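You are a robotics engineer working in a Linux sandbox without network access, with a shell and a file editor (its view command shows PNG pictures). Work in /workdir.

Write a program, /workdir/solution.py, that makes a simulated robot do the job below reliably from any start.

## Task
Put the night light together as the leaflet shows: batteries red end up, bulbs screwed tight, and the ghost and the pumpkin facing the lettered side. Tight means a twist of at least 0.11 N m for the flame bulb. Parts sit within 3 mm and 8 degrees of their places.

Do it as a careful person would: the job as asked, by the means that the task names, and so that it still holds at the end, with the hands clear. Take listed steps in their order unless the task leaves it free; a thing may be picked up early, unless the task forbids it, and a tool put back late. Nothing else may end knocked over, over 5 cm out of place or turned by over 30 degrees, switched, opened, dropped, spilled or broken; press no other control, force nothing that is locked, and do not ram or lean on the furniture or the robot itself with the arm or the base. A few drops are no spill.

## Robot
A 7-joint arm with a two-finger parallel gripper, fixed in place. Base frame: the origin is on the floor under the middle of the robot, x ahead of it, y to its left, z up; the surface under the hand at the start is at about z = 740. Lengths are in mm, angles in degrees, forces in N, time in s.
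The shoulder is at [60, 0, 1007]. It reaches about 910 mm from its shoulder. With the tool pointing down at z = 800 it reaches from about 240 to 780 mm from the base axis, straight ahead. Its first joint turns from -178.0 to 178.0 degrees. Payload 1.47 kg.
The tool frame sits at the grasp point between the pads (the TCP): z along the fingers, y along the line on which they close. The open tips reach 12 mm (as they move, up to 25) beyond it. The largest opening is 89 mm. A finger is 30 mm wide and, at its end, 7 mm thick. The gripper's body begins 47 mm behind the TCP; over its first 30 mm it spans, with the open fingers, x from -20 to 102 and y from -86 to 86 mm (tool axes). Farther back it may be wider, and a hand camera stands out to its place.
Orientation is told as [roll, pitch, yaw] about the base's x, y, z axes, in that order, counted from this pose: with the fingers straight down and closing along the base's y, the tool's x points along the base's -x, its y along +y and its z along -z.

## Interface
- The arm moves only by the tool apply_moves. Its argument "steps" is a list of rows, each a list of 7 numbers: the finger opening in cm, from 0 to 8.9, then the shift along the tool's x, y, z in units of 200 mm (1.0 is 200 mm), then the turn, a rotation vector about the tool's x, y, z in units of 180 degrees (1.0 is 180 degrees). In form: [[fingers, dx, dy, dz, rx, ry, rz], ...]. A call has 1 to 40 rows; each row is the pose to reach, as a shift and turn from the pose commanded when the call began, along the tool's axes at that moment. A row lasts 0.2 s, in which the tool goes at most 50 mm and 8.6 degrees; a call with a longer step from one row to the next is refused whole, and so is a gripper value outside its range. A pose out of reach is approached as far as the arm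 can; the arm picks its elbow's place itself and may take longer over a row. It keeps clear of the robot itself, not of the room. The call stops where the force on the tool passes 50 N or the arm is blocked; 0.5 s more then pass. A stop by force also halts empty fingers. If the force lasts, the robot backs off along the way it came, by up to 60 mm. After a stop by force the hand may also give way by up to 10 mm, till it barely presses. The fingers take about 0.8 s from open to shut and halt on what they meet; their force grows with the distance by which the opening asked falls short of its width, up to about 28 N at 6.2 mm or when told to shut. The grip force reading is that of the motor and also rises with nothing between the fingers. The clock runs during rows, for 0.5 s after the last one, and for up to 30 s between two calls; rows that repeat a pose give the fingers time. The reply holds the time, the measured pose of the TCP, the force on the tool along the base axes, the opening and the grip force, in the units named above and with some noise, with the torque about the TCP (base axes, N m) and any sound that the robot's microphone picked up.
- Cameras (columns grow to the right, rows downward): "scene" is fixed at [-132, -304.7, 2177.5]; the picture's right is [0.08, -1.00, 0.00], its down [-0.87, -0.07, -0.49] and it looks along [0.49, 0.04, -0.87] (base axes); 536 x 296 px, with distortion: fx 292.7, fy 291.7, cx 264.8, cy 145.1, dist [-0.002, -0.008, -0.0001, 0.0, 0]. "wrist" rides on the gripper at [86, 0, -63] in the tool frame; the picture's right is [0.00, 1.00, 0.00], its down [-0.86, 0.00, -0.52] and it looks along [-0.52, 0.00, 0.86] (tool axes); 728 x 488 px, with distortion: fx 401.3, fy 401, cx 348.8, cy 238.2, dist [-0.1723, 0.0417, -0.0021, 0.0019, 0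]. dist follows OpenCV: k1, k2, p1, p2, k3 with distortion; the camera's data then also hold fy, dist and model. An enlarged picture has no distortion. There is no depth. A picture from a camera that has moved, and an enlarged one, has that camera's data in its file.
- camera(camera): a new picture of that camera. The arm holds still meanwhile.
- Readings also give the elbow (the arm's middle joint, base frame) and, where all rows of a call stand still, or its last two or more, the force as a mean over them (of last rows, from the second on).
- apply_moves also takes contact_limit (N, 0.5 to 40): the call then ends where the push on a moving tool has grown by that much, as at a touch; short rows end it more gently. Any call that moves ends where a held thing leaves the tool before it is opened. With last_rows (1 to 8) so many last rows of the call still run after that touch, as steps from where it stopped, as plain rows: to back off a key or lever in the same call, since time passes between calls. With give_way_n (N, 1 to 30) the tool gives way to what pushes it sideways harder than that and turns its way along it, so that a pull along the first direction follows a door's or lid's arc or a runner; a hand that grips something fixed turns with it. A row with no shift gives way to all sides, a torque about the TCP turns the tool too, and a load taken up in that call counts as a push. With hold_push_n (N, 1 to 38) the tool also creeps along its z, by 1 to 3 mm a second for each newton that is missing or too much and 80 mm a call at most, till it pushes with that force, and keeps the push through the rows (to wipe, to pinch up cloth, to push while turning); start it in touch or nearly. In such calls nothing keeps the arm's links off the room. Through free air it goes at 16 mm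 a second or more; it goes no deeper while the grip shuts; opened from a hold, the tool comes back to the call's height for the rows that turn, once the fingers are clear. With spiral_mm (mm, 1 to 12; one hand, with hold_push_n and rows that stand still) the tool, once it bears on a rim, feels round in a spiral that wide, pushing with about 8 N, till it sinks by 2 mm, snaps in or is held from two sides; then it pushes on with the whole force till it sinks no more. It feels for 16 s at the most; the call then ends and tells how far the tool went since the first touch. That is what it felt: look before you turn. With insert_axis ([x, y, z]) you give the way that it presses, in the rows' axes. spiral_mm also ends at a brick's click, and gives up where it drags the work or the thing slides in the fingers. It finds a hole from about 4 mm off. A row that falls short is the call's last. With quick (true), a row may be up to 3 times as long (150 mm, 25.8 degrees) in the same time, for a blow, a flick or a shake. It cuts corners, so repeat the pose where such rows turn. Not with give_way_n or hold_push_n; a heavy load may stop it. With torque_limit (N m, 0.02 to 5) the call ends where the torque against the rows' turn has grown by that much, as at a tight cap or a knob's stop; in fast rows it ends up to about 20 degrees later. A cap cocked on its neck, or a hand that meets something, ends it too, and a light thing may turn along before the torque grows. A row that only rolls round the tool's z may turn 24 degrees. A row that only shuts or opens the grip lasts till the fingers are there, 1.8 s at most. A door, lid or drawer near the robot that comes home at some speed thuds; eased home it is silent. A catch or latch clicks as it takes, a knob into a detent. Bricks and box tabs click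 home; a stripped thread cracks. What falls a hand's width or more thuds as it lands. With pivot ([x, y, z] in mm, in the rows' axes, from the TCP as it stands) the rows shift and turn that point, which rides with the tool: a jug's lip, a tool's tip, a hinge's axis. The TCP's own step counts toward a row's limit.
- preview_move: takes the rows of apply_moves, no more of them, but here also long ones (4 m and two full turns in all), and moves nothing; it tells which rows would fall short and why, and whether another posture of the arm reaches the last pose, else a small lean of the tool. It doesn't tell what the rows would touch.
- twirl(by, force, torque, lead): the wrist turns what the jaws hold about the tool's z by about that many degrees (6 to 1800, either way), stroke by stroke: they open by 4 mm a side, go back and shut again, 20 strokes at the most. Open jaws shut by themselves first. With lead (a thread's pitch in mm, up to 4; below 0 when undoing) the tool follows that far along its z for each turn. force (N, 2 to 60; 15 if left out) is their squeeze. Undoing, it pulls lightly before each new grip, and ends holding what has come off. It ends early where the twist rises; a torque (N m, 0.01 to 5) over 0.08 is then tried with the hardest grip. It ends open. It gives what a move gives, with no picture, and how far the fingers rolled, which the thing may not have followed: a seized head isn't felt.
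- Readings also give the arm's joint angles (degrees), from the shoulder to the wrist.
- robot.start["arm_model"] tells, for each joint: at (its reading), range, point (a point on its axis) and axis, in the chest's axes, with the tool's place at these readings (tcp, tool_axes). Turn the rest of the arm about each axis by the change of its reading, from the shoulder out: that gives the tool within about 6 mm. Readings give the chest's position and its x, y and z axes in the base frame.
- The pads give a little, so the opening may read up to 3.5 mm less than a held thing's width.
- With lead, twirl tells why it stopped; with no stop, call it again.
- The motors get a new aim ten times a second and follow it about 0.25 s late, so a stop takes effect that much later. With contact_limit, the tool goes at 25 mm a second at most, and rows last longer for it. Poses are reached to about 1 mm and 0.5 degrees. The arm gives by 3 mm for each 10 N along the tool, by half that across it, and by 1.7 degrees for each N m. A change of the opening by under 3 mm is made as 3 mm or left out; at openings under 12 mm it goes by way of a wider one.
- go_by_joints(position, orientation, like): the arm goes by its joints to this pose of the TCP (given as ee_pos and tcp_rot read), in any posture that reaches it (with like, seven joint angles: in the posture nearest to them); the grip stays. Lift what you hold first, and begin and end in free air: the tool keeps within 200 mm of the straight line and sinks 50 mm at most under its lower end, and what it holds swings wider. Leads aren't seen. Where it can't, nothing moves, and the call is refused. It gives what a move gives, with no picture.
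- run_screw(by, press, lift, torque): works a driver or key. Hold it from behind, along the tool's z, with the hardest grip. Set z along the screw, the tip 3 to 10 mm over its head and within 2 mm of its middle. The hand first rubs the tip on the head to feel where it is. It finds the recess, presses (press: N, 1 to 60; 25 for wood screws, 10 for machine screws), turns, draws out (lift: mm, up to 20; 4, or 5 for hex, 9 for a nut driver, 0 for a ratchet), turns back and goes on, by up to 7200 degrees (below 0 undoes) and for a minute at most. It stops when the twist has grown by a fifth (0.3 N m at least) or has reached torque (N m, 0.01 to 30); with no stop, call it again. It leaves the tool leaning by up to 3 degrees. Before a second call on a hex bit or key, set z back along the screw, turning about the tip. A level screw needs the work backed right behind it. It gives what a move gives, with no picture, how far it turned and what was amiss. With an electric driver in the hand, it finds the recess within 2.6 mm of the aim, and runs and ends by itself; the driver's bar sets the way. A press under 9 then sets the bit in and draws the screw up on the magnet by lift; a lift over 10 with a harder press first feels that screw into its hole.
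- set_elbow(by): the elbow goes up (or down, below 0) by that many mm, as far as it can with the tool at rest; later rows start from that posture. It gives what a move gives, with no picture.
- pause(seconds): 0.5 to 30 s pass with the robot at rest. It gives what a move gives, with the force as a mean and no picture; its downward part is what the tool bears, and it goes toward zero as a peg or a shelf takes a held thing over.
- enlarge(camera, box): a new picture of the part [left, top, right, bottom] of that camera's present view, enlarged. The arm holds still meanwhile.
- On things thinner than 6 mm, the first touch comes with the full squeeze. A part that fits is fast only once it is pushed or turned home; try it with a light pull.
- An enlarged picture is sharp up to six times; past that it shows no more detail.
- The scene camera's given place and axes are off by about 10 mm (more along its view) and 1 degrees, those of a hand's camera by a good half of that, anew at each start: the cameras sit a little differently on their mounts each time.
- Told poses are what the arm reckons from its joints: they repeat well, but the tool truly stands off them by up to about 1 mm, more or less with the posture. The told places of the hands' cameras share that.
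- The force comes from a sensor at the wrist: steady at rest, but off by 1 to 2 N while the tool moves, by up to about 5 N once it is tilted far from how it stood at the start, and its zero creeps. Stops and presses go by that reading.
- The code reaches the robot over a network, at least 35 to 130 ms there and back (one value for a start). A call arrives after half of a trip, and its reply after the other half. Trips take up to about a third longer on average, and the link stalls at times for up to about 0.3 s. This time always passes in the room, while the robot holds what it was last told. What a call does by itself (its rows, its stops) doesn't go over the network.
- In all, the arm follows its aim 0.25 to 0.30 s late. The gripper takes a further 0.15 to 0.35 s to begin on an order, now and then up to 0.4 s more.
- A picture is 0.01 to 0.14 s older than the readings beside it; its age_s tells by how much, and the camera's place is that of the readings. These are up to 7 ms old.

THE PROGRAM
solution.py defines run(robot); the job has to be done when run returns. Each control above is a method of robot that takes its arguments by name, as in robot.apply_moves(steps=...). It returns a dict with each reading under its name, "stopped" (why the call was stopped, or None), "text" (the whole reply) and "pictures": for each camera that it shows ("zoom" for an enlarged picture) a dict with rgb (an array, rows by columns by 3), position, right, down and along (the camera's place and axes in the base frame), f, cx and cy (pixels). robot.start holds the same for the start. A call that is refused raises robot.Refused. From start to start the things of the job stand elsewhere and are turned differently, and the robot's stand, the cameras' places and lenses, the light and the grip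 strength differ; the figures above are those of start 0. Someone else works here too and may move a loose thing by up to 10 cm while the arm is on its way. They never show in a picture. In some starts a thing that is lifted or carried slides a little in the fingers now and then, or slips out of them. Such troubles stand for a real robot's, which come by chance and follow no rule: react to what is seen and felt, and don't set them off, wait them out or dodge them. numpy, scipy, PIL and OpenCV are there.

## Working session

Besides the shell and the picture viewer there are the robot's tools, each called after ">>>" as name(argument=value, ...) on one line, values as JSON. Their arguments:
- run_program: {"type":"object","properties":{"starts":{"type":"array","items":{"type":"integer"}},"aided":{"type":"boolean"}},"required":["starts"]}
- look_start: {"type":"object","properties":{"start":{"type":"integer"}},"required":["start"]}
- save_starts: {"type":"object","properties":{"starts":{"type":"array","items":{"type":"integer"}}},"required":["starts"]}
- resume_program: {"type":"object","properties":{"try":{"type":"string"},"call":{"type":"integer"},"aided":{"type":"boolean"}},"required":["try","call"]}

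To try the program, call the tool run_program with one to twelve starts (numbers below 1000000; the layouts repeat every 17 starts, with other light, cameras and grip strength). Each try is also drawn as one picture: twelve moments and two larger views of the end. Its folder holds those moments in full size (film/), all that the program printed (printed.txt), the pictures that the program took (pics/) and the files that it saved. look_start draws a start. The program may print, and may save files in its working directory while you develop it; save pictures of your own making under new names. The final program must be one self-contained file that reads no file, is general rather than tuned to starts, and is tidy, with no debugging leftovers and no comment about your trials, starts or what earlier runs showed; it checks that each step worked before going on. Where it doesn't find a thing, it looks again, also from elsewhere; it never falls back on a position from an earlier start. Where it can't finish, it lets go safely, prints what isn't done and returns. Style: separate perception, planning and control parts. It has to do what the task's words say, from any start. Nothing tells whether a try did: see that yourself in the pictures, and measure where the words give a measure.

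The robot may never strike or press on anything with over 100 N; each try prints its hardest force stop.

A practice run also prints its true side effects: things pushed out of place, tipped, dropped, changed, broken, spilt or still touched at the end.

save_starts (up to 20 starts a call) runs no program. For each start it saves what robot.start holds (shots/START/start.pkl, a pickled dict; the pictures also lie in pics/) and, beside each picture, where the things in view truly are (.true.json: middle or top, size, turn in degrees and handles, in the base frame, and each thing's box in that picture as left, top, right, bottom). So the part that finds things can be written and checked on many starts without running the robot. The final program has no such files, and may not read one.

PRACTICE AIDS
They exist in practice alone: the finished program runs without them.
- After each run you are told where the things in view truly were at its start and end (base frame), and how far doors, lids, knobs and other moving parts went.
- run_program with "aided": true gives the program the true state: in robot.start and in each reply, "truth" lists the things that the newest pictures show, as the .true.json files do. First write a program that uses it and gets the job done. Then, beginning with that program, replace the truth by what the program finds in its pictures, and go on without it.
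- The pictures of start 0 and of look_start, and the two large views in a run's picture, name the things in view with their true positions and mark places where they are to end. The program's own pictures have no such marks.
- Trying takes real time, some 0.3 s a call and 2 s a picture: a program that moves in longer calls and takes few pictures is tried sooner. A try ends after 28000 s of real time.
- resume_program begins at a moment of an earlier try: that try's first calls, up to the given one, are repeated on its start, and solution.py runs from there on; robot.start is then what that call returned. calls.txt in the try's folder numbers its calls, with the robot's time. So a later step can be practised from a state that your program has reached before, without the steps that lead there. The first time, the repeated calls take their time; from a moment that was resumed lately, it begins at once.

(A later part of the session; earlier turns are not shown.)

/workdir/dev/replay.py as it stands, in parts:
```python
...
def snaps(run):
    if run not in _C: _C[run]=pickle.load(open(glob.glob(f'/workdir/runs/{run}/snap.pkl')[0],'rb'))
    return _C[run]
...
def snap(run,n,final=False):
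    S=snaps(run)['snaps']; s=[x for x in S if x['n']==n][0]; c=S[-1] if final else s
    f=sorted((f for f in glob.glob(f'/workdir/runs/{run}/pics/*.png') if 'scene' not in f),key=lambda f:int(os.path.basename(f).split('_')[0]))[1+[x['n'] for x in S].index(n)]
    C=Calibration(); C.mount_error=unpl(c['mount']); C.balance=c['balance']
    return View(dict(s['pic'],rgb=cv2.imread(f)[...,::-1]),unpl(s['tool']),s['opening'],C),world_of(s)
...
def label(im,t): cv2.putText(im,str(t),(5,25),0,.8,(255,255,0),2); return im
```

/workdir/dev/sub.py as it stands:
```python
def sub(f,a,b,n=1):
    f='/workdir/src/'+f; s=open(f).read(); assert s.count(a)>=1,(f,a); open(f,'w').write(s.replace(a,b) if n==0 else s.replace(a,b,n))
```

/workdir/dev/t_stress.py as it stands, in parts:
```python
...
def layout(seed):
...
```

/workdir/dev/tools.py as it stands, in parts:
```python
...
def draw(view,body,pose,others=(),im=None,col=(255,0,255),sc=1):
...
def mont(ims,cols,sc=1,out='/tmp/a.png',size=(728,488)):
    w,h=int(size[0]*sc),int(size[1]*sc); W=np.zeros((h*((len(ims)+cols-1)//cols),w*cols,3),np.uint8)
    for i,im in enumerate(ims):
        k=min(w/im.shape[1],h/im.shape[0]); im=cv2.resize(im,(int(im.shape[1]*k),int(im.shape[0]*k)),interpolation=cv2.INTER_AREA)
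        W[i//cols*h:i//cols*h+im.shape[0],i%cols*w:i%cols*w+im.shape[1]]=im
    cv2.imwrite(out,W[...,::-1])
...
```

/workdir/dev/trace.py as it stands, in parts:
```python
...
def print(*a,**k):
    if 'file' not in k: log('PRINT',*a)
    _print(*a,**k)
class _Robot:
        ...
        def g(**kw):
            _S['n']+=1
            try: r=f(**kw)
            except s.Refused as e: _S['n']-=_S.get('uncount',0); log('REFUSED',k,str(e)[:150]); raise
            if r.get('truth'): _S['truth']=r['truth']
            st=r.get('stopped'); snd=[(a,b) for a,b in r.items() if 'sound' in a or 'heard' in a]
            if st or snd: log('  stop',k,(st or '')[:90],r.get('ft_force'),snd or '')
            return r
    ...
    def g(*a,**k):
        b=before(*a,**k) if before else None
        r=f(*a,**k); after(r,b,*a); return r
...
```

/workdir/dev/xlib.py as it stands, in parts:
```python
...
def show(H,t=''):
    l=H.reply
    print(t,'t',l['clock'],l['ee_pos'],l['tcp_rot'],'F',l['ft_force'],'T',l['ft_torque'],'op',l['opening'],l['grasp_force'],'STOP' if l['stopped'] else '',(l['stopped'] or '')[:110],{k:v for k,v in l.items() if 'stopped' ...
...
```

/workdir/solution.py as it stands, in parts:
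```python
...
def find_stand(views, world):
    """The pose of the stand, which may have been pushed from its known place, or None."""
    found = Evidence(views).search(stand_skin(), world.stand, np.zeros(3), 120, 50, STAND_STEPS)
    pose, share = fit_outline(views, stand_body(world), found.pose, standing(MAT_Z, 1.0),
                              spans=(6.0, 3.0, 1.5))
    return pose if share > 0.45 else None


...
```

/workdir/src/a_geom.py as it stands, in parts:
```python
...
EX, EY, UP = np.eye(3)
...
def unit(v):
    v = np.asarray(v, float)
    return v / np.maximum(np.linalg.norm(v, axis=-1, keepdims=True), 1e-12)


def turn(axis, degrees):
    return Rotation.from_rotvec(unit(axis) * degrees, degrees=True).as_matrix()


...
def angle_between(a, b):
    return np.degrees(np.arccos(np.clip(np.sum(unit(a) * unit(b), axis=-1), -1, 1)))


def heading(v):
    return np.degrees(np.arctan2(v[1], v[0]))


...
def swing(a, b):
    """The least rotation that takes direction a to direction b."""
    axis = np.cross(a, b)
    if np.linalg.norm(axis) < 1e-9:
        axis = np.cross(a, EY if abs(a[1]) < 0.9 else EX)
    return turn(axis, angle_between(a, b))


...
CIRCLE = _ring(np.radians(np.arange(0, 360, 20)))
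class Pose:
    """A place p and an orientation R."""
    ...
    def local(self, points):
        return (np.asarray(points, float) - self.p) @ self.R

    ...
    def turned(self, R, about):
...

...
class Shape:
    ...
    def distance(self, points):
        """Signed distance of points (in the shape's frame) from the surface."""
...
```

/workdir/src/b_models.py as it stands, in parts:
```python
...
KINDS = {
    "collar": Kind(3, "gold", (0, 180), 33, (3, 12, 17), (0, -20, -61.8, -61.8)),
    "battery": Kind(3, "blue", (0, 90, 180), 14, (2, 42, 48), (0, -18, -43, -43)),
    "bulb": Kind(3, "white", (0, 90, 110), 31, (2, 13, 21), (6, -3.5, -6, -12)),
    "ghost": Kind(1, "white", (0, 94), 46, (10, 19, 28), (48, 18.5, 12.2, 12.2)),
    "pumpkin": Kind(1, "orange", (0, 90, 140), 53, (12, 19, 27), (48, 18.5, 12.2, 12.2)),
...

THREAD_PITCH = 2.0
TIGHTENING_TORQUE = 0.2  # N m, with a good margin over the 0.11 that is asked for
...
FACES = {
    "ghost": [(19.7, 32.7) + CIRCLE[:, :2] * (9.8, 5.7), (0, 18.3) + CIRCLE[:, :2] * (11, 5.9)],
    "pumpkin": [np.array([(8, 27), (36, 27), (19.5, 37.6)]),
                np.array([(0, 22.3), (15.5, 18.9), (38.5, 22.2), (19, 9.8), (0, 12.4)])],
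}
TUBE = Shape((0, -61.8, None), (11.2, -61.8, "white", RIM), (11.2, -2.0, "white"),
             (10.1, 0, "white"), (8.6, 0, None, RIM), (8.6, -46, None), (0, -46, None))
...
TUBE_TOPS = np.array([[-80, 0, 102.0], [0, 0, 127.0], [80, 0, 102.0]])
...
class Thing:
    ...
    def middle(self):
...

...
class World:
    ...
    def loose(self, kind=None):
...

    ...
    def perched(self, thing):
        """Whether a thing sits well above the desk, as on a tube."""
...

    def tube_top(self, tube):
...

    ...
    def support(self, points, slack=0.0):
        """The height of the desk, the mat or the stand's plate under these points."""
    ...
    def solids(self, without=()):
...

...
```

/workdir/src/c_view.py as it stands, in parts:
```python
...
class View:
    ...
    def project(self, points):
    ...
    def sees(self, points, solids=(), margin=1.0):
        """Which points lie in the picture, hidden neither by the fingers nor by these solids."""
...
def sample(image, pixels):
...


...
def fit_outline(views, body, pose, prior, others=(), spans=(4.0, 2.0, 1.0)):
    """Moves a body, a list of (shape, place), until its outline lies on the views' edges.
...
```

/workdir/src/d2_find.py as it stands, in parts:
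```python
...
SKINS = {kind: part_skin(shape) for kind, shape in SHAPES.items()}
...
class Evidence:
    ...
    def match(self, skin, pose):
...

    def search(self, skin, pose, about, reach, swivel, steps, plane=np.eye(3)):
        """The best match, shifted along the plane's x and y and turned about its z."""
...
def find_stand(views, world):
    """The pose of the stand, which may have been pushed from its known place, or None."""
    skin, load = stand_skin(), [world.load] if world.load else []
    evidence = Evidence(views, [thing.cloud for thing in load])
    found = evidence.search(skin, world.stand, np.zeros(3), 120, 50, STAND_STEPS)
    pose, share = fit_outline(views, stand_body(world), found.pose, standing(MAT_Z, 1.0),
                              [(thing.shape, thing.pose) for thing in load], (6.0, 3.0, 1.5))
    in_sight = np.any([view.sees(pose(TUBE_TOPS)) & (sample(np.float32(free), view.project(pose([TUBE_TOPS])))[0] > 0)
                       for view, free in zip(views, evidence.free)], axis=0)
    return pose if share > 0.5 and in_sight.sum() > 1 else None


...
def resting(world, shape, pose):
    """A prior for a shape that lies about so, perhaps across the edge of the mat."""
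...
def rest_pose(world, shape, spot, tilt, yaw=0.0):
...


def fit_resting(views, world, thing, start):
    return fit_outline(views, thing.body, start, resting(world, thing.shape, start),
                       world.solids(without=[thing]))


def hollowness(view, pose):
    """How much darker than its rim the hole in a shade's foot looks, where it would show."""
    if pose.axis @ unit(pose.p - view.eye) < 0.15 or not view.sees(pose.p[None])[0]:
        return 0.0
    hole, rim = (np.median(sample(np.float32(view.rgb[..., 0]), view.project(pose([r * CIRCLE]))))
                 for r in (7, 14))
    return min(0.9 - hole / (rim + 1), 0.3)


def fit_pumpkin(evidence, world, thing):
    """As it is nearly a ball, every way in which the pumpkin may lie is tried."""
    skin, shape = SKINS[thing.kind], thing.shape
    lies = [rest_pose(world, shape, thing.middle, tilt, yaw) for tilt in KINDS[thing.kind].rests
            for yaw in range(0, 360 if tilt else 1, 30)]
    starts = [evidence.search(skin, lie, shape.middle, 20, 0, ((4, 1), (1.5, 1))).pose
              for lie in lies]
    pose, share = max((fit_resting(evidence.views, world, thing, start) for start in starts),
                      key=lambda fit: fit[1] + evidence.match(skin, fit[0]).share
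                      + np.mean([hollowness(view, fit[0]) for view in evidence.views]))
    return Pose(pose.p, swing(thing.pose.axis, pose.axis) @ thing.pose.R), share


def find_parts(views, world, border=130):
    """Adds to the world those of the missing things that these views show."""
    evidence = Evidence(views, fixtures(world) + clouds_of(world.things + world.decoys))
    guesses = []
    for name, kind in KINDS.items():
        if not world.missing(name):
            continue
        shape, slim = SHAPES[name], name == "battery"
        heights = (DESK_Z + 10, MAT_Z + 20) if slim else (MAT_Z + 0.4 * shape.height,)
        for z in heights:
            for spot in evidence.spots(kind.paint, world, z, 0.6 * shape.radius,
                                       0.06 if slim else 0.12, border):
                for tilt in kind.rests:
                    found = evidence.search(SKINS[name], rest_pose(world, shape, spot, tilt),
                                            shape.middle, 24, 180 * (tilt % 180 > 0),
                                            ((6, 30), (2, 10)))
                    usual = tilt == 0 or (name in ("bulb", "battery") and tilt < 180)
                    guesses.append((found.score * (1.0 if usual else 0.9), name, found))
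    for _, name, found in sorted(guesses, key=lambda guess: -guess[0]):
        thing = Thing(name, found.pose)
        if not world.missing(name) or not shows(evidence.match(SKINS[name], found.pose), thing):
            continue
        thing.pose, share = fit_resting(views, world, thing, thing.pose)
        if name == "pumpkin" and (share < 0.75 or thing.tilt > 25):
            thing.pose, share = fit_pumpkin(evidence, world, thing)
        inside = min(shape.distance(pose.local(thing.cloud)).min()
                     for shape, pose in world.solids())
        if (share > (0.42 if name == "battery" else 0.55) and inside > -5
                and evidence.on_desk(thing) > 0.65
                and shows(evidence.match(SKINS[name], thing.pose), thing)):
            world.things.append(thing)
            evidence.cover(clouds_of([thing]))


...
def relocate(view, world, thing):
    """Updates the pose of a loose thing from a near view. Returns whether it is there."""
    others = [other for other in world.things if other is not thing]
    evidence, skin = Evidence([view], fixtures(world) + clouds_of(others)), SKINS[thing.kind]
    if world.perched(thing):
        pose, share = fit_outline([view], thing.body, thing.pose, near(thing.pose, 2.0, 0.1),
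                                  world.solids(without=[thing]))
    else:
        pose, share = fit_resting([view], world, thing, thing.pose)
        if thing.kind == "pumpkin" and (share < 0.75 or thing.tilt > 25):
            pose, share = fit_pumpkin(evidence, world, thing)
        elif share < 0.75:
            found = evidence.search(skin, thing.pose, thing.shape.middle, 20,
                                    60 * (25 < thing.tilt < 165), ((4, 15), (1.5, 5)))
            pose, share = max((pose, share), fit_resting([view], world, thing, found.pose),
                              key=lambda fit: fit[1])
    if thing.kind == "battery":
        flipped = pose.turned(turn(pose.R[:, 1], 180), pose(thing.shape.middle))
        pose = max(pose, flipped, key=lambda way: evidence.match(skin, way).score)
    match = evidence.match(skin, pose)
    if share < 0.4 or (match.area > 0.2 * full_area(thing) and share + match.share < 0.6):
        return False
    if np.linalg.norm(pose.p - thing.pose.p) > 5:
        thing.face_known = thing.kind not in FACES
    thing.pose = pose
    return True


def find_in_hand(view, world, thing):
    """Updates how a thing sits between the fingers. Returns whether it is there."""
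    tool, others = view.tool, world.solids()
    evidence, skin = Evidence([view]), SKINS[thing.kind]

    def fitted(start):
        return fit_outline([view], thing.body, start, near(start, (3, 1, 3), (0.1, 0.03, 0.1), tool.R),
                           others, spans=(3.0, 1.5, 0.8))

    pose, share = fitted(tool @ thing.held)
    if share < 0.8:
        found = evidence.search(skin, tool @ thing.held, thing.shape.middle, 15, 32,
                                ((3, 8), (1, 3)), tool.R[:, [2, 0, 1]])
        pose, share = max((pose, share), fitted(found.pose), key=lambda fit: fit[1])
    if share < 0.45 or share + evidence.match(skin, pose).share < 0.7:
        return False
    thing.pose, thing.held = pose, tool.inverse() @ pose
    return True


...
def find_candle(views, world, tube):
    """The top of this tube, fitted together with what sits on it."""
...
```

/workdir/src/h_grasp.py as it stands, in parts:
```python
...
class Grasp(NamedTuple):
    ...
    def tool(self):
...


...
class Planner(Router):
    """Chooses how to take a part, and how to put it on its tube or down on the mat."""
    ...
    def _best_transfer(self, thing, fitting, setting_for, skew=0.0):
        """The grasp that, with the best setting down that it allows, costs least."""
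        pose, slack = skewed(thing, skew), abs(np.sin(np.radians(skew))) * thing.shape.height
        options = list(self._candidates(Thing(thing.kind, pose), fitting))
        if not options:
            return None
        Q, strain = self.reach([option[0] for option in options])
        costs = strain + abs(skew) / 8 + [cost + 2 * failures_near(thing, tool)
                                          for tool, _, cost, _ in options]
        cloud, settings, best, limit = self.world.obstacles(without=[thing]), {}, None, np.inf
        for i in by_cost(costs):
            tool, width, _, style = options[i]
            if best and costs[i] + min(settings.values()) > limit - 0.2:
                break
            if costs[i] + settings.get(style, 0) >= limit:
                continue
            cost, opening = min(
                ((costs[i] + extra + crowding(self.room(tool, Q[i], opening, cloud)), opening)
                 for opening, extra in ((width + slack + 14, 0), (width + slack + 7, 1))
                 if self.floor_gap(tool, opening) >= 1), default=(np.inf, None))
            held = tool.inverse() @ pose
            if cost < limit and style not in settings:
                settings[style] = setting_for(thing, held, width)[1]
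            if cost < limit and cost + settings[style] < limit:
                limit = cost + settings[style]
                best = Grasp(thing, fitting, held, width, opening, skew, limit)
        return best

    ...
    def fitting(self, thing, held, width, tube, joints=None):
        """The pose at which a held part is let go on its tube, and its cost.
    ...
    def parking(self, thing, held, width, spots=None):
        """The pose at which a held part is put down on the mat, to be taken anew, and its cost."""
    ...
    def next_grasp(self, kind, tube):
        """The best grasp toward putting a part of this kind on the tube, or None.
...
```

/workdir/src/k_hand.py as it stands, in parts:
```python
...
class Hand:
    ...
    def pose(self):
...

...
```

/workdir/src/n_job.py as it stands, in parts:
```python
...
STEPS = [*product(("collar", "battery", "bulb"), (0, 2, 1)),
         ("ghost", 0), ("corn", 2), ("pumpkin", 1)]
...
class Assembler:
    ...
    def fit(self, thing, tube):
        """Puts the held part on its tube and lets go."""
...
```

```bash
cd /workdir; export OMP_NUM_THREADS=1 OPENBLAS_NUM_THREADS=1; cat > /tmp/e.py <<'E'
exec(open('/workdir/dev/sub.py').read())
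sub('d2_find.py','''    in_sight = np.any([view.sees(pose(TUBE_TOPS)) & (sample(np.float32(free), view.project(pose([TUBE_TOPS])))[0] > 0)
                       for view, free in zip(views, evidence.free)], axis=0)
    return pose if share > 0.5 and in_sight.sum() > 1 else None
''','''    return pose if share > 0.45 else None
''')
sub('h_grasp.py','costs[i] + min(settings.values()) > limit - 0.2','costs[i] + min(2.0, *settings.values()) > limit - 0.2')
E
python3 /tmp/e.py
cat > dev/t_lying.py <<'E'
import sys; A=sys.argv[1:]; sys.argv=sys.argv[:1]
exec(open('/workdir/dev/t_stress.py').read())
for seed in range(*map(int,A)):
    W=layout(seed); g=np.random.default_rng(seed+5); PL=Planner(MODEL,W,MOUNT); out=[]; t0=time.time()
    for kind,tube in STEPS[:9]:
        t=W.loose(kind)[0]; t.tube=tube; t.pose=W.tube_top(tube)@Pose(KINDS[kind].heights[3]*UP)
    for kind,tube in STEPS[9:]:
        t=W.loose(kind)[0]
        for _ in range(100):
            t.pose=rest_pose(W,t.shape,t.middle+[*g.normal(0,10,2),0],g.choice(KINDS[kind].rests[1:]),g.uniform(0,360))@Pose(R=turn(UP,g.uniform(0,360)))
            if min(s.distance(p.local(t.cloud)).min() for s,p in W.solids(without=[t]))>3 and np.ptp(W.support(t.cloud,2))==0: break
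        o=f'{kind}{t.tilt:.0f}:'
        for n in range(6):
            gr=PL.next_grasp(kind,tube)
            if gr is None: o+='STUCK r%d'%np.hypot(*t.middle[:2]); W.things.remove(t); break
            x=gr.thing
            if gr.fitting:
                goal=PL.fitting(x,gr.held,gr.width,tube)[0]; spin=heading(W.stand.R.T@goal.R@EX)
                x.pose=Pose(W.tube_top(tube).p+12.2*UP,goal.R); o+=' fit%.0f'%gr.cost
                if kind in FACES and abs(spin)>1: o+='(spin)'; continue
                x.tube=tube; break
            x.pose=PL.parking(x,gr.held,gr.width)[0]; x.parked=True; o+=' park%.0f>%.0f'%(gr.cost,x.tilt)
        else: o+=' LOOP'; W.things.remove(t)
        out.append(o)
    print(seed,' | '.join(out),'%.0fs'%(time.time()-t0),flush=True)
E
(timeout 560 python3 dev/t_lying.py 0 20 > /tmp/l1.txt 2>&1 &) ; timeout 560 python3 dev/t_lying.py 20 40 > /tmp/l2.txt 2>&1; sleep 5; cat /tmp/l1.txt /tmp/l2.txt
```

```text
0 ghost94: park4>0 fit2 | corn105: fit3 | pumpkin90: park2>90 fit16(spin) fit2 12s
1 ghost94: park3>94 fit6 | corn105: park3>105 fit3 | pumpkin90: park2>90 fit12 14s
2 ghost94: park6>94 fit13(spin) fit2 | corn105: fit5 | pumpkin90: fit4 5s
3 ghost94: fit4 | corn105: fit4 | pumpkin140: park3>90 fit15(spin) fit1 7s
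4 ghost94: fit6 | corn105: fit6 | pumpkin140: park3>90 fit6 5s
5 ghost94: park3>94 fit5 | corn105: fit3 | pumpkin90: park2>90 fit8 11s
6 ghost94: fit5 | corn105: fit3 | pumpkin140: park3>90 fit6 5s
7 ghost94: park3>94 fit12(spin) fit1 | corn105: fit4 | pumpkin140: park3>90 fit5 9s
8 ghost94: park3>94 fit13(spin) fit2 | corn105: fit5 | pumpkin140: park3>90 fit4 10s
9 ghost94: park3>94 fit5 | corn105: park3>105 fit3 | pumpkin140: park3>90 fit4 8s
10 ghost94: park3>94 fit5 | corn105: park4>105 fit3 | pumpkin90: park3>90 fit16(spin) fit2 10s
11 ghost94: park3>94 fit12(spin) fit2 | corn105: fit3 | pumpkin90: park2>90 fit5 7s
12 ghost94: park3>94 fit12(spin) fit2 | corn105: fit4 | pumpkin90: park2>90 fit10 11s
13 ghost94: fit5 | corn105: fit4 | pumpkin140: park3>90 fit14(spin) fit0 5s
14 ghost94: fit4 | corn105: fit4 | pumpkin90: park3>90 fit13 5s
15 ghost94: park4>94 fit4 | corn105: fit4 | pumpkin90: fit5 2s
16 ghost94: fit6 | corn105: fit5 | pumpkin140: park3>90 fit9 5s
17 ghost94: park3>94 fit11(spin) fit0 | corn105: fit3 | pumpkin90: park3>90 fit17(spin) fit0 11s
18 ghost94: fit5 | corn105: fit4 | pumpkin90: park2>0 fit1 4s
20 ghost94: park3>94 fit12 | corn105: park3>105 fit3 | pumpkin90: park2>90 fit5 10s
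21 ghost94: park3>0 fit1 | corn105: fit4 | pumpkin90: fit2 3s
22 ghost94: park3>94 fit12(spin) fit2 | corn105: fit4 | pumpkin90: fit4 5s
23 ghost94: fit5 | corn105: park4>105 fit3 | pumpkin90: park2>90 fit14(spin) fit0 8s
24 ghost94: park3>94 fit12(spin) fit2 | corn105: fit4 | pumpkin90: park4>90 fit9 11s
25 ghost94: park4>0 fit3 | corn105: fit4 | pumpkin90: fit6 6s
26 ghost94: fit5 | corn105: park4>105 fit3 | pumpkin90: park3>90 fit7 7s
27 ghost94: park5>94 fit6 | corn105: fit4 | pumpkin90: park3>90 fit15(spin) fit0 10s
28 ghost94: park3>94 fit7 | corn105: fit3 | pumpkin90: park2>90 fit15 6s
29 ghost94: park3>94 fit5 | corn105: fit4 | pumpkin90: fit5 6s
30 ghost94: park3>94 fit4 | corn105: park3>105 fit3 | pumpkin90: park2>90 fit6 7s
31 ghost94: fit5 | corn105: fit3 | pumpkin90: park3>90 fit17(spin) fit2 7s
32 ghost94: park4>0 fit2 | corn105: park5>105 fit3 | pumpkin140: park3>90 fit4 13s
33 ghost94: park3>94 fit5 | corn105: fit4 | pumpkin140: park3>90 fit14(spin) fit2 8s
34 ghost94: park6>94 fit8 | corn105: park4>105 fit3 | pumpkin90: park4>90 fit4 11s
35 ghost94: park3>94 fit5 | corn105: park5>105 fit3 | pumpkin140: park3>90 fit8 8s
36 ghost94: fit5 | corn105: fit4 | pumpkin140: park3>90 fit4 4s
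37 ghost94: park3>94 fit10(spin) fit0 | corn105: fit3 | pumpkin140: park3>90 fit6 13s
38 ghost94: park3>94 fit10 | corn105: fit6 | pumpkin90: park2>90 fit4 9s
39 ghost94: fit5 | corn105: fit4 | pumpkin90: fit6 1s
```

```bash
cd /workdir; tail -1 /tmp/l1.txt; for r in 31 215; do echo == $r; grep -B32 "doesn't go on" runs/024_start$r/dev.log | grep -v "untwist\|  stop" | cut -c1-135 | head -26; done
```

```text
19 ghost94: park3>94 fit11 | corn105: fit5 | pumpkin90: park3>90 fit16(spin) fit2 13s
== 31
 238   482s GRASP battery 2 ('battery', 'fit', 'cost 6.0 skew 0 lean 10 pitch 80', array([271.6, 409.9, 753.8]))
 242   493s  relocate battery True 0.87 [ 2.4  3.3 -0.8] err [-1.1  1.  -0.6] tilt 91/90
 246   502s  grip 13.9 20.9 [-0.3 -0.6  1.7] [ 72.9  19.3  -3.8 127.3 -17.3  36.6 113.1]
 251   515s  in_hand True 0.89 [0.  0.8 0.9] 5.4
 251   515s  stand True 0.9 [-0.5  1.3 -1.2]
 253   516s  in_hand True 0.88 [ 0.3  0.1 -0.2] 0.3
 253   516s  candle 0.98 [ 0.9 -1.4 -0.5]
 260   525s  lower False [-0.3  0.2 14.5] [-2.4 -1.3  0.2] [ 61.   49.4  -6.2  76.1 -65.3  89.7 -52.8]
 263   528s  in_hand True 0.89 [-1.2  0.4 -0.2] 0.3
 263   528s  stand True 0.86 [ 1.  -1.1  0.2]
 265   530s  in_hand True 0.84 [ 1.5 -1.   0.5] 0.4
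 265   530s  candle 0.98 [-0.2 -0.6 -0.9]
 272   538s  lower False [ 0.7 -0.4 15.1] [-2.3 -1.2  0.5] [ 61.1  49.7  -6.2  75.6 -65.3  89.9 -53.2]
 275   542s  in_hand True 0.89 [-0.7  0.7 -0.2] 0.6
 275   542s  stand True 0.82 [-0.6  0.4 -0.3]
 277   543s  in_hand True 0.86 [ 0.4 -0.2 -0. ] 0.7
 277   543s  candle 1.0 [ 0.6 -0.9 -0.4]
 284   551s  lower False [ 1.7  0.5 14.9] [-2.2 -1.4 -0.1] [ 61.   49.7  -6.2  75.5 -65.2  89.9 -53.5]
 287   555s  in_hand True 0.88 [-0.3  0.1  0. ] 0.6
 287   555s  stand True 0.87 [ 0.4 -0.9  0.1]
 289   556s  in_hand True 0.87 [ 0.3 -0.2 -0.7] 0.6
 289   556s  candle 0.98 [ 0.1  0.  -0.4]
 296   564s  lower False [ 0.8  0.3 15.1] [-2.4 -1.8  0.3] [ 61.3  49.9  -6.2  75.4 -65.3  90.2 -53.1]
 296   564s PRINT battery, right tube: the battery doesn't go on
== 215
 503  1258s  relocate bulb True 0.64 [ 2.2 -7.6  4. ] err [ 0.9 -2.6  3.3] tilt 97/110
 503  1258s GRASP bulb 1 ('bulb', 'fit', 'cost 3.0 skew 0 lean 47 pitch 50', array([623.9, 146.4, 762.3]))
 506  1265s  relocate bulb True 0.55 [-0.2 -0.3 -0.7] err [ 1.  -2.7  2.2] tilt 98/110
 510  1274s  grip 30.7 21.1 [ 0.3 -0.7  0.1] [  -3.    57.     4.6   69.5   35.5   84.6 -135.4]
 515  1284s  in_hand True 0.21 [-5.9  0.8  3.6] 0.7
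 515  1284s  stand True 0.85 [-0.8  0.4  0.4]
 517  1285s  in_hand True 0.45 [-1.3 -0.2  2.7] 0.4
 517  1285s  candle 0.85 [-0.5  0.  -0.6]
 524  1293s  lower False [ 0.6 -0.4 20.7] [-0.2  0.4 -1.5] [ 30.9  43.6 -11.   70.1  40.  105.7  40.7]
 527  1297s  in_hand True 0.36 [-0.7 -0.5 -0.1] 0.3
 527  1297s  stand True 0.81 [ 0.4  0.3 -0.2]
 529  1298s  in_hand True 0.22 [ 1.1 -0.  -0.6] 6.5
 529  1298s  candle 1.0 [-0.6 -0.5 -0.1]
 536  1306s  lower False [-0.1 -0.5 19.9] [-0.3 -0.3 -1.1] [ 29.4  26.7 -12.8 101.7  55.6  85.4  47.8]
 541  1318s  in_hand True 0.29 [-0.8 -0.8  1. ] 6.4
 541  1318s  stand True 0.83 [ 0.8 -0.2 -0.3]
 543  1320s  in_hand True 0.4 [-0.4  0.3  0.1] 0.8
 543  1320s  candle 0.91 [ 0.5  0.3 -0. ]
 550  1328s  lower False [ 0.8  0.1 21.1] [ 0.4 -1.8  1.9] [ 48.9  -1.1   2.4 138.2 -84.8  32.6 -64. ]
 553  1333s  in_hand True 0.45 [-0.3  0.1 -0. ] 0.7
 553  1333s  stand True 0.84 [-0.4 -0.6  0.2]
 555  1334s  in_hand True 0.85 [12.9 -0.7 -9.9] 13.4
 555  1334s  candle 0.5 [ 0.3  0.3 -0.1]
 562  1344s  lower False [-0.  -0.4 21.2] [ 0.7 -1.5  1.6] [ 61.3  34.6   5.8  91.7 -53.9  95.2 -43.5]
 562  1344s PRINT bulb, middle tube: the bulb doesn't go on
--
```

```bash
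cd /workdir; export OMP_NUM_THREADS=1; python3 - <<'E'
exec(open('/workdir/dev/replay.py').read())
ims=[]
for r,n in (('31',253),('31',277),('215',503),('215',506),('215',517),('215',555)):
    v,W=snap('024_start'+r,n); t=W.load
    if t: 
        find_in_hand(v,W,t); im=draw(v,t.body,v.tool@t.held); tube=2 if r=='31' else 1
        im=draw(v,[(TUBE,Pose())],find_candle([v],W,tube)[0],im=im)
    else:
        t=W.loose('bulb')[0]; relocate(v,W,t); im=draw(v,t.body,t.pose,sc=3); c=(v.project(t.middle)*3).astype(int); im=im[max(0,c[1]-244):c[1]+244,max(0,c[0]-364):c[0]+364].copy()
    ims.append(label(im,r+' %d'%n))
mont(ims,3,0.62)
E
awk '$1>=253 && $1<=260' runs/024_start31/dev.log | cut -c1-170; grep -h "GRASP battery\|lower" runs/01[89]*/dev.log | grep -B1 "lower False" | cut -c1-140 | head -30
```

```text
 253   516s  in_hand True 0.88 [ 0.3  0.1 -0.2] 0.3
 253   516s  candle 0.98 [ 0.9 -1.4 -0.5]
 256   518s   stop apply_moves stopped in row 6: the force on the tool changed by as much as was asked; the commanded pos [-2.4, -1.8, 1.0] 
 258   521s   stop apply_moves stopped in row 4: the force on the tool changed by as much as was asked; the commanded pos [-2.2, -1.8, 1.2] 
 260   525s  lower False [-0.3  0.2 14.5] [-2.4 -1.3  0.2] [ 61.   49.4  -6.2  76.1 -65.3  89.7 -52.8]
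 171   341s  lower True [-0.6  0.2 -6.2] [ 0.3 -3.6  3. ] [ 17.7  67.4 -23.1  44.4  64.1 115.7  46.6]
 205   480s  lower False [ 0.2  0.2 20.6] [ 0.6 -1.5 -2.9] [ 64.   32.8  10.9 113.  -78.7  93.3 -33.2]
 219   499s  lower False [-0.8  0.  20.5] [ 0.8 -1.7 -2.8] [ 63.1  32.1  11.5 113.7 -79.1  92.4 -33.4]
 231   515s  lower False [-0.4 -0.3 20.9] [ 0.9 -1.4 -3.1] [ 62.8  32.5  11.9 113.2 -79.1  93.2 -33.4]
--
 368   961s  lower True [ 0.4 -0.2 11.6] [ 0.7 -0.6  0.2] [ 26.9  17.8  10.  102.6  -3.7  60.1 -25. ]
  49   116s  lower False [-0.7 -0.4 14.8] [ 0.4  0.2 -0.4] [ -5.2   2.5  -2.8 126.3   1.3  50.7 -42.5]
--
 128   261s GRASP battery 2 ('battery', 'fit', 'cost 0.1 skew 0 lean 0 pitch 0', array([ 353.6, -276. ,  771.2]))
 148   290s  lower False [ 0.  -0.5 14.8] [ 0.4  0.3 -0.7] [-27.3  11.7   3.7 109.3  -4.9  60.7 -43.7]
 160   304s  lower False [ 0.3  0.3 14.9] [ 0.2 -0.1 -0.6] [-27.1  12.    3.2 108.8  -4.4  61.1 -44.1]
--
  46   118s  lower True [  0.7  -0.4 -62.4] [-0.6 -1.2  0.5] [-15.6  21.8   2.6 114.1   1.4  44.  -77.3]
  69   157s  lower False [ 0.5  0.  15.1] [-0.5  0.1 -0.2] [-25.   19.8  -4.9 103.4   1.4  56.1  17. ]
  81   170s  lower False [-0.3  0.1 14.9] [-0.3  0.   0. ] [-24.5  18.2  -5.3 106.2   1.3  52.9  17.2]
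  90   186s  lower True [ -0.2  -0.  -62.5] [-0.3 -0.2 -0.1] [-23.9  23.8  -5.4 112.8   1.2  38.8  17.7]
 112   221s  lower False [-0.2 -0.5 15.9] [-0.3  0.1 -0.3] [-17.3  13.3  -4.3 108.2   1.1  56.3  -0.4]
--
 298   685s  lower True [ 1.1 -0.4 -6.4] [-3.5 -3.   0.1] [-48.6  54.7  -2.1  64.4  45.3 103.4  43.6]
 339   840s  lower False [-0.4  0.2 20.1] [ 0.2  0.5 -1. ] [  9.2  38.3 -17.5  81.4 -29.4  90.  -51.6]
--
 438  1138s  lower True [ 0.4 -0.1 11.4] [-0.5 -0.5 -1. ] [-25.2  14.3   4.  107.4  -0.7  57.6 147.2]
  54   124s  lower False [-1.4 -0.1 14.3] [0.1 0.2 0.3] [ 65.6  13.3 -21.7 113.8   7.7  53.2 -55. ]
--
 363  1038s  lower True [ 0.1  0.1 11.3] [ 0.   0.6 -0.1] [34.4 34.   9.8 77.9 -7.2 70.5  3. ]
  46   105s  lower False [-0.5  0.2 15. ] [ 0.1  0.  -0.1] [ -7.4  -4.5 -10.6 134.5  -0.2  49.3 -57.3]
  58   117s  lower False [-0.1  1.2 15.6] [-0.2 -0.2  0.2] [ -7.5  -5.1 -10.9 135.1   0.7  48.5 -57.7]
--
  54   131s  lower True [ -0.2  -0.7 -63.8] [-0.6  0.5  0.2] [ 54.2  24.6   9.2 110.9  -6.9  44.7  75.4]
  78   168s  lower False [-0.4  0.2 14.8] [ 0.2  0.2 -0.1] [ 36.2  12.6   9.2 113.9  -0.8  52.5 -42. ]
```

View /tmp/a.png

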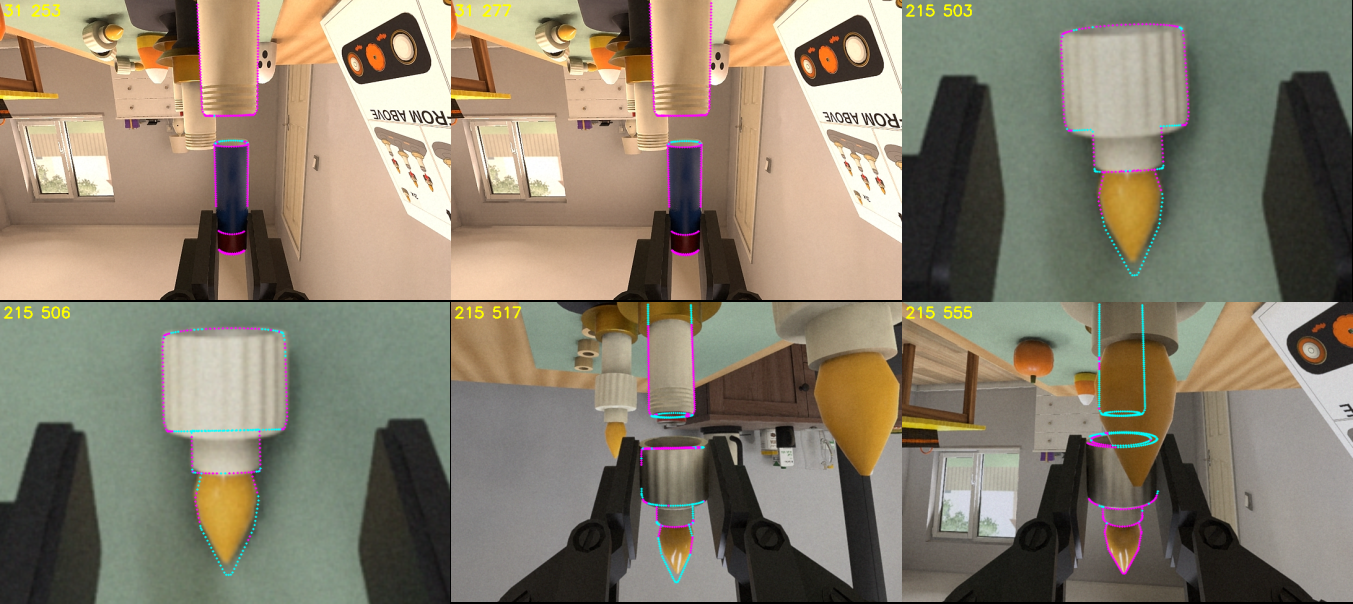

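```bash
cd /workdir; export OMP_NUM_THREADS=1 OPENBLAS_NUM_THREADS=1; cp -r src /tmp/src_old; cat > /tmp/e.py <<'E'
exec(open('/workdir/dev/sub.py').read())
s=open('/workdir/src/d2_find.py').read()
a=s.index('def hollowness'); b=s.index('def find_parts')
s=s[:a]+'''def hollowness(view, pose):
    """How much darker than its rim the hole in a shade's foot looks, where it would show."""
    if pose.axis @ unit(pose.p - view.eye) < 0.15 or not view.sees(pose.p[None])[0]:
        return 0.0
    hole, rim = (np.median(sample(np.float32(view.rgb[..., 0]), view.project(pose([r * CIRCLE]))))
                 for r in (7, 14))
    return min(0.9 - hole / (rim + 1), 0.3)


def fit_loose(evidence, world, thing):
    """The pose of a thing on the desk, and the share of its outline that found an edge.

    If its present pose doesn't fit well, every way in which it may lie is tried.
    """
    skin, shape, views = SKINS[thing.kind], thing.shape, evidence.views

    def fitted(start):
        return fit_outline(views, thing.body, start, resting(world, shape, start),
                           world.solids(without=[thing]))

    def merit(fit):
        hollow = np.mean([hollowness(view, fit[0]) for view in views]) if thing.kind in SHADES else 0
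        return fit[1] + evidence.match(skin, fit[0]).share + hollow + 0.05 * (fit is fits[0])

    fits = [fitted(thing.pose)]
    if fits[0][1] < 0.75 or (thing.kind == "pumpkin" and thing.tilt > 25):
        lies = [evidence.search(skin, rest_pose(world, shape, thing.middle, tilt, yaw), shape.middle,
                                20, 15 * (tilt % 180 > 0), ((4, 15), (1.5, 5)))
                for tilt in KINDS[thing.kind].rests for yaw in range(0, 360 if tilt % 180 else 1, 30)]
        best = max(lie.score for lie in lies)
        fits += [fitted(lie.pose) for lie in lies if lie.score > best - 0.3 * abs(best)]
    pose, share = max(fits, key=merit)
    return Pose(pose.p, swing(thing.pose.axis, pose.axis) @ thing.pose.R), share


'''+s[b:]
open('/workdir/src/d2_find.py','w').write(s)
s=open('/workdir/src/d2_find.py').read()
a=s.index('def fit_resting'); b=s.index('def hollowness'); open('/workdir/src/d2_find.py','w').write(s[:a]+s[b:])
sub('d2_find.py','''        thing.pose, share = fit_resting(views, world, thing, thing.pose)
        if name == "pumpkin" and (share < 0.75 or thing.tilt > 25):
            thing.pose, share = fit_pumpkin(evidence, world, thing)
''','''        thing.pose, share = fit_loose(evidence, world, thing, name == "pumpkin")
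''')
sub('d2_find.py','''        pose, share = fit_resting([view], world, thing, thing.pose)
        if thing.kind == "pumpkin" and (share < 0.75 or thing.tilt > 25):
            pose, share = fit_pumpkin(evidence, world, thing)
        elif share < 0.75:
            found = evidence.search(skin, thing.pose, thing.shape.middle, 20,
                                    60 * (25 < thing.tilt < 165), ((4, 15), (1.5, 5)))
            pose, share = max((pose, share), fit_resting([view], world, thing, found.pose),
                              key=lambda fit: fit[1])
''','''        pose, share = fit_loose(evidence, world, thing)
''')
sub('d2_find.py','def fit_loose(evidence, world, thing):','def fit_loose(evidence, world, thing, thorough=True):')
sub('d2_find.py','''    if fits[0][1] < 0.75 or (thing.kind == "pumpkin" and thing.tilt > 25):''','''    if thorough and (fits[0][1] < 0.75 or (thing.kind == "pumpkin" and thing.tilt > 25)):''')
sub('b_models.py','''THREAD_PITCH = 2.0''','''SHADES = ("ghost", "pumpkin", "corn")
THREAD_PITCH = 2.0''')
E
python3 /tmp/e.py
cat > dev/t_reloc.py <<'E'
exec(open('/workdir/dev/replay.py').read())
import re,time
O={}; exec(''.join(open(f).read() for f in sorted(glob.glob('/tmp/src_old/*.py'))),O)
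cnt=0
for run in sorted(sum((glob.glob('/workdir/runs/'+a) for a in sys.argv[1:]),[])):
    r=os.path.basename(run)
    try: ns=[s['n'] for s in snaps(r)['snaps']]
    except Exception: continue
    seen={}
    for l in open(run+'/dev.log'):
        m=re.match(r'\s*(\d+).* relocate (\w+) (\w+) (\S+) \[(.*?)\] err \[(.*?)\] tilt (\d+)/(\d+)',l)
        if not m or int(m[1]) not in ns: continue
        n=int(m[1]); e=np.array(m[6].split(),float)
        if float(m[4])>.75 and abs(int(m[7])-int(m[8]))<6: continue
        seen[m[2]]=seen.get(m[2],0)+1
        if seen[m[2]]>8: continue
        v,W=snap(r,n); c=[t for t in W.loose(m[2])]
        if not c: continue
        t=min(c,key=lambda t:np.linalg.norm(v.project(t.middle)-v.centre))
        if W.perched(t): continue
        t0=time.time(); p0=t.middle; ok=relocate(v,W,t); cnt+=1
        if ok!=(m[3]=='True') or (ok and abs(t.tilt-int(m[8]))>7) or abs(int(m[7])-int(m[8]))>7 and m[2]!='pumpkin':
            print(r[4:],n,m[2],'was',m[3],m[7],'err',e.round(),'now',ok,'%.0f'%t.tilt,'true',m[8],'moved',(t.middle-p0).round(),'%.1fs'%(time.time()-t0),flush=True)
print(cnt)
E
(python3 dev/t_reloc.py '01[89]*' > /tmp/l1.txt 2>&1 &) ; python3 dev/t_reloc.py '024*' ; sleep 20; cat /tmp/l1.txt
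```

```text
start215 503 bulb was True 97 err [ 1. -3.  3.] now True 110 true 110 moved [ 2. -6. -3.] 0.7s
start215 506 bulb was True 98 err [ 1. -3.  2.] now True 110 true 110 moved [-1.  1. -3.] 0.7s
start215 575 bulb was True 95 err [ 2. -0.  3.] now True 110 true 110 moved [ 6.  2. -3.] 0.7s
start215 578 bulb was True 100 err [ 1. -0.  2.] now True 110 true 110 moved [-1. -0. -3.] 0.6s
start215 748 pumpkin was False 0 err [-4. -2.  5.] now True 140 true 140 moved [ 5. -0. -4.] 1.1s
start215 757 pumpkin was False 0 err [-4. -4.  5.] now True 140 true 140 moved [ 5.  2. -4.] 1.4s
start215 833 pumpkin was False 85 err [ 3. -4.  4.] now True 140 true 140 moved [-2.  2. -3.] 1.1s
start215 845 pumpkin was False 0 err [-4. -4.  5.] now True 140 true 140 moved [ 5.  2. -4.] 1.0s
start228 1825 pumpkin was False 0 err [-2.  4.  5.] now True 137 true 140 moved [ 1. -7. -2.] 1.7s
start229 717 pumpkin was False 86 err [-8. -4.  5.] now True 141 true 140 moved [ 6.  6. -3.] 1.1s
start229 733 pumpkin was False 7 err [-3. -5.  3.] now True 139 true 140 moved [ 3.  6. -1.] 1.5s
start229 805 pumpkin was False 9 err [-5.  2. 10.] now True 139 true 140 moved [ 4. -1. -9.] 1.6s
start239 325 bulb was False 90 err [49. 47.  3.] now False 90 true 110 moved [0. 0. 0.] 0.7s
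start239 635 pumpkin was False 138 err [ 2. -7.  2.] now True 139 true 140 moved [-3.  6. -2.] 1.3s
start239 649 pumpkin was True 80 err [-8. -4.  4.] now True 80 true 140 moved [-1.  1. -1.] 1.4s
start239 661 pumpkin was False 81 err [-7. -4.  5.] now True 138 true 140 moved [ 7.  4. -5.] 1.6s
start268 505 pumpkin was False 0 err [-1. -1.  5.] now True 139 true 140 moved [ 2.  0. -5.] 1.9s
start31 219 battery was True 180 err [-1.  1. -0.] now True 180 true 0 moved [ 0. -0. -0.] 0.3s
start31 344 battery was True 180 err [-1.  2. -0.] now True 180 true 0 moved [ 0.  0. -0.] 0.1s
72
start23 98 battery was True 180 err [ 0.  1. -0.] now True 180 true 0 moved [ 1. -0. -0.] 0.1s
start23 140 battery was True 180 err [-0.  2. -0.] now True 180 true 0 moved [-0.  1. -0.] 0.1s
start24 314 bulb was False 90 err [-91.  19.   6.] now False 90 true 110 moved [0. 0. 0.] 0.5s
53
```

```bash
cd /workdir; export OMP_NUM_THREADS=1 OPENBLAS_NUM_THREADS=1; cat > /tmp/e.py <<'E'
exec(open('/workdir/dev/sub.py').read())
sub('d2_find.py','''        pose, share = max((pose, share), fitted(found.pose), key=lambda fit: fit[1])
    if share < 0.45 or share + evidence''','''        tipped = [(tool @ thing.held).turned(turn(tool.R[:, 1], angle), tool.p) for angle in (-12, 12)]
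        pose, share = max([(pose, share + 0.05), *map(fitted, [found.pose] + tipped)],
                          key=lambda fit: fit[1])
    if share < 0.45 or share + evidence''')
E
python3 /tmp/e.py
cat > dev/t_hand.py <<'E'
exec(open('/workdir/dev/replay.py').read())
import re,time
O={}; exec(''.join(open(f).read() for f in sorted(glob.glob('/tmp/src_old/*.py'))),O)
cnt=0; _f=fit_outline; SH=[]
def fit_outline(*a,**k):
    r=_f(*a,**k); SH.append(round(r[1],2)); return r
for run in sorted(sum((glob.glob('/workdir/runs/'+a) for a in sys.argv[1:]),[])):
    r=os.path.basename(run)
    try: ns=[s['n'] for s in snaps(r)['snaps']]
    except Exception: continue
    for l in open(run+'/dev.log'):
        m=re.match(r'\s*(\d+).* in_hand (\w+) (\S+) \[(.*?)\] (\S+)',l)
        if not m or int(m[1]) not in ns or float(m[3])>.8 or int(m[1])>900: continue
        n=int(m[1]); v,W=snap(r,n); t=W.load; h=t.held; SH.clear(); ok=find_in_hand(v,W,t); cnt+=1
        d=t.held.p-h.p
        if np.linalg.norm(d-np.array(m[4].split(),float))>1 or ok!=(m[2]=='True'): print(r[4:],n,t.kind,'was',m[2],m[4],m[5],'now',ok,d.round(1),'%.1f'%angle_between(h.axis,t.held.axis),SH,flush=True)
print(cnt)
E
(python3 dev/t_hand.py '01[89]*' > /tmp/l1.txt 2>&1 &) ; python3 dev/t_hand.py '024*' ; sleep 10; cat /tmp/l1.txt
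```

```text
start211 231 battery was True -2.1 -1.2  2.4 1.5 now True [12.1  0.5 -4.5] 8.3 [0.62, 0.55, 0.44, 0.8]
start211 240 battery was True -0.1 -0.  -0.7 0.3 now True [-9.9  0.5  2.5] 6.8 [0.59, 0.59, 0.66, 0.51]
start211 251 battery was True  1.1  0.3 -1.2 0.1 now True [ 0.4  0.3 -0.5] 0.2 [0.6, 0.61, 0.4, 0.45]
start211 253 battery was True -0.4 -0.2  1.  0.4 now True [13.  -0.7 -5.5] 7.5 [0.62, 0.56, 0.49, 0.76]
start215 515 bulb was True -5.9  0.8  3.6 0.7 now True [ 2.9  0.5 -2.6] 11.9 [0.61, 0.21, 0.55, 0.91]
start215 517 bulb was True -1.3 -0.2  2.7 0.4 now True [ 9.3 -0.4 -5.5] 12.4 [0.57, 0.45, 0.38, 0.95]
start215 527 bulb was True -0.7 -0.5 -0.1 0.3 now True [10.  -0.8 -8.3] 11.7 [0.55, 0.36, 0.36, 0.93]
start215 529 bulb was True  1.1 -0.  -0.6 6.5 now True [10.1  0.  -7.3] 11.4 [0.68, 0.22, 0.29, 0.9]
start215 553 bulb was True -0.3  0.1 -0.  0.7 now True [ 9.6 -0.4 -7.4] 10.2 [0.65, 0.45, 0.35, 0.92]
start222 602 pumpkin was True -0.6 -0.6  0.6 1.8 now True [ 6.7  0.5 -1.2] 12.5 [0.6, 0.47, 0.38, 0.72]
start228 292 battery was True -0.3  0.   0.6 2.5 now True [ 0.3  0.1 -0.4] 1.2 [0.71, 0.74, 0.56, 0.48]
start228 308 battery was True  2.1  2.1 -6.4 12.5 now True [-1.3  1.3  0.7] 1.7 [0.76, 0.77, 0.34, 0.34]
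start228 633 ghost was False 0. 0. 0. 0.0 now True [ 4.2 -0.6  2.8] 1.0 [0.42, 0.39, 0.18, 0.81]
start239 243 battery was True  1.9  0.1 -6.  0.9 now True [-1.7  0.4  0.2] 4.5 [0.67, 0.7, 0.71, 0.48]
start239 245 battery was True -0.4  0.4  1.8 0.5 now True [-5.1  0.8  9.5] 8.3 [0.68, 0.68, 0.82, 0.43]
start239 417 bulb was True  3.5 -0.6 -4.9 6.5 now True [-0.3 -0.7  1.4] 1.2 [0.6, 0.61, 0.34, 0.59]
start239 762 pumpkin was True  1.1  0.5 -2.8 1.6 now True [ 1.5  0.5 -3.8] 3.5 [0.54, 0.39, 0.52, 0.59]
start239 867 pumpkin was True -0.6 -0.3  5.9 14.3 now True [-0.  -0.3  3.9] 10.2 [0.63, 0.7, 0.58, 0.77]
65
start20 400 ghost was True -2.8  0.2  5.4 6.2 now True [-1.2  0.3  4.9] 10.9 [0.68, 0.46, 0.56, 0.77]
start22 354 pumpkin was True 0.2 0.  0.3 0.9 now True [ 3.3 -0.1 -0.7] 10.3 [0.78, 0.48, 0.5, 0.85]
start23 347 pumpkin was True -1.2 -0.4  0.5 1.9 now True [ 6.   0.7 -1.4] 14.1 [0.53, 0.42, 0.54, 0.7]
start24 433 pumpkin was True 0.5 0.3 0.4 3.3 now True [ 4.9  1.1 -0.7] 12.1 [0.5, 0.38, 0.42, 0.55]
start26 313 ghost was True 1.7 0.6 3.3 4.0 now True [-5.8 -0.3  3.9] 9.3 [0.58, 0.45, 0.64, 0.62]
start26 318 ghost was True 1.5 0.4 0.3 5.2 now True [-8.7 -0.5  1.4] 16.0 [0.49, 0.33, 0.55, 0.55]
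start26 382 pumpkin was True -0.3 -0.4  0.8 6.6 now True [ 0.8 -0.3  0.8] 3.5 [0.69, 0.71, 0.41, 0.72]
start29 358 pumpkin was True -2.4 -0.1  0.6 1.8 now True [ 6.7  0.5 -1.8] 13.9 [0.55, 0.35, 0.58, 0.61]
start32 399 pumpkin was True -0.1  0.3  0.4 3.1 now True [ 6.3  0.8 -1.1] 15.4 [0.64, 0.29, 0.52, 0.7]
start19 182 bulb was True -0.3 -0.2  0.1 1.6 now True [-4.5 -0.2  2.5] 4.8 [0.78, 0.68, 0.92, 0.52]
start19 317 pumpkin was True -7.   0.9 -0.6 19.3 now True [-4.6  1.2  0.2] 12.3 [0.52, 0.53, 0.63, 0.58]
start19 322 pumpkin was True 2.3 0.6 1.3 5.5 now True [4.5 0.8 0.9] 10.0 [0.67, 0.51, 0.42, 0.76]
start21 356 pumpkin was True -1.3 -0.1  0.2 1.3 now True [ 6.2 -0.  -1.3] 14.9 [0.63, 0.43, 0.64, 0.72]
start27 148 battery was True -2.7 -1.1  3.7 3.9 now True [ 7.7  0.1 -2.4] 7.9 [0.53, 0.54, 0.55, 0.59]
start28 426 pumpkin was True 0.1 0.3 0.4 3.5 now True [3.5 0.4 0. ] 10.4 [0.66, 0.47, 0.5, 0.72]
start30 156 battery was True  0.1 -1.   2.  0.8 now True [11.7 -0.5 -4.2] 6.1 [0.8, 0.7, 0.38, 0.89]
start30 368 pumpkin was True -2.2 -0.3  1.5 2.0 now True [ 5.4  0.5 -0.3] 14.8 [0.64, 0.6, 0.52, 0.74]
start33 151 battery was True  0.7  0.5 -0.9 1.1 now True [0.1 0.6 0.1] 0.5 [0.78, 0.79, 0.62, 0.7]
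start35 102 battery was True -0.6 -0.2  1.3 0.4 now True [12.5 -1.1 -5.3] 7.4 [0.77, 0.77, 0.47, 0.84]
start35 191 bulb was True  1.8 -0.8 -2.6 1.1 now True [-0.7 -0.7 -1. ] 1.9 [0.77, 0.19, 0.92, 0.7]
99
```

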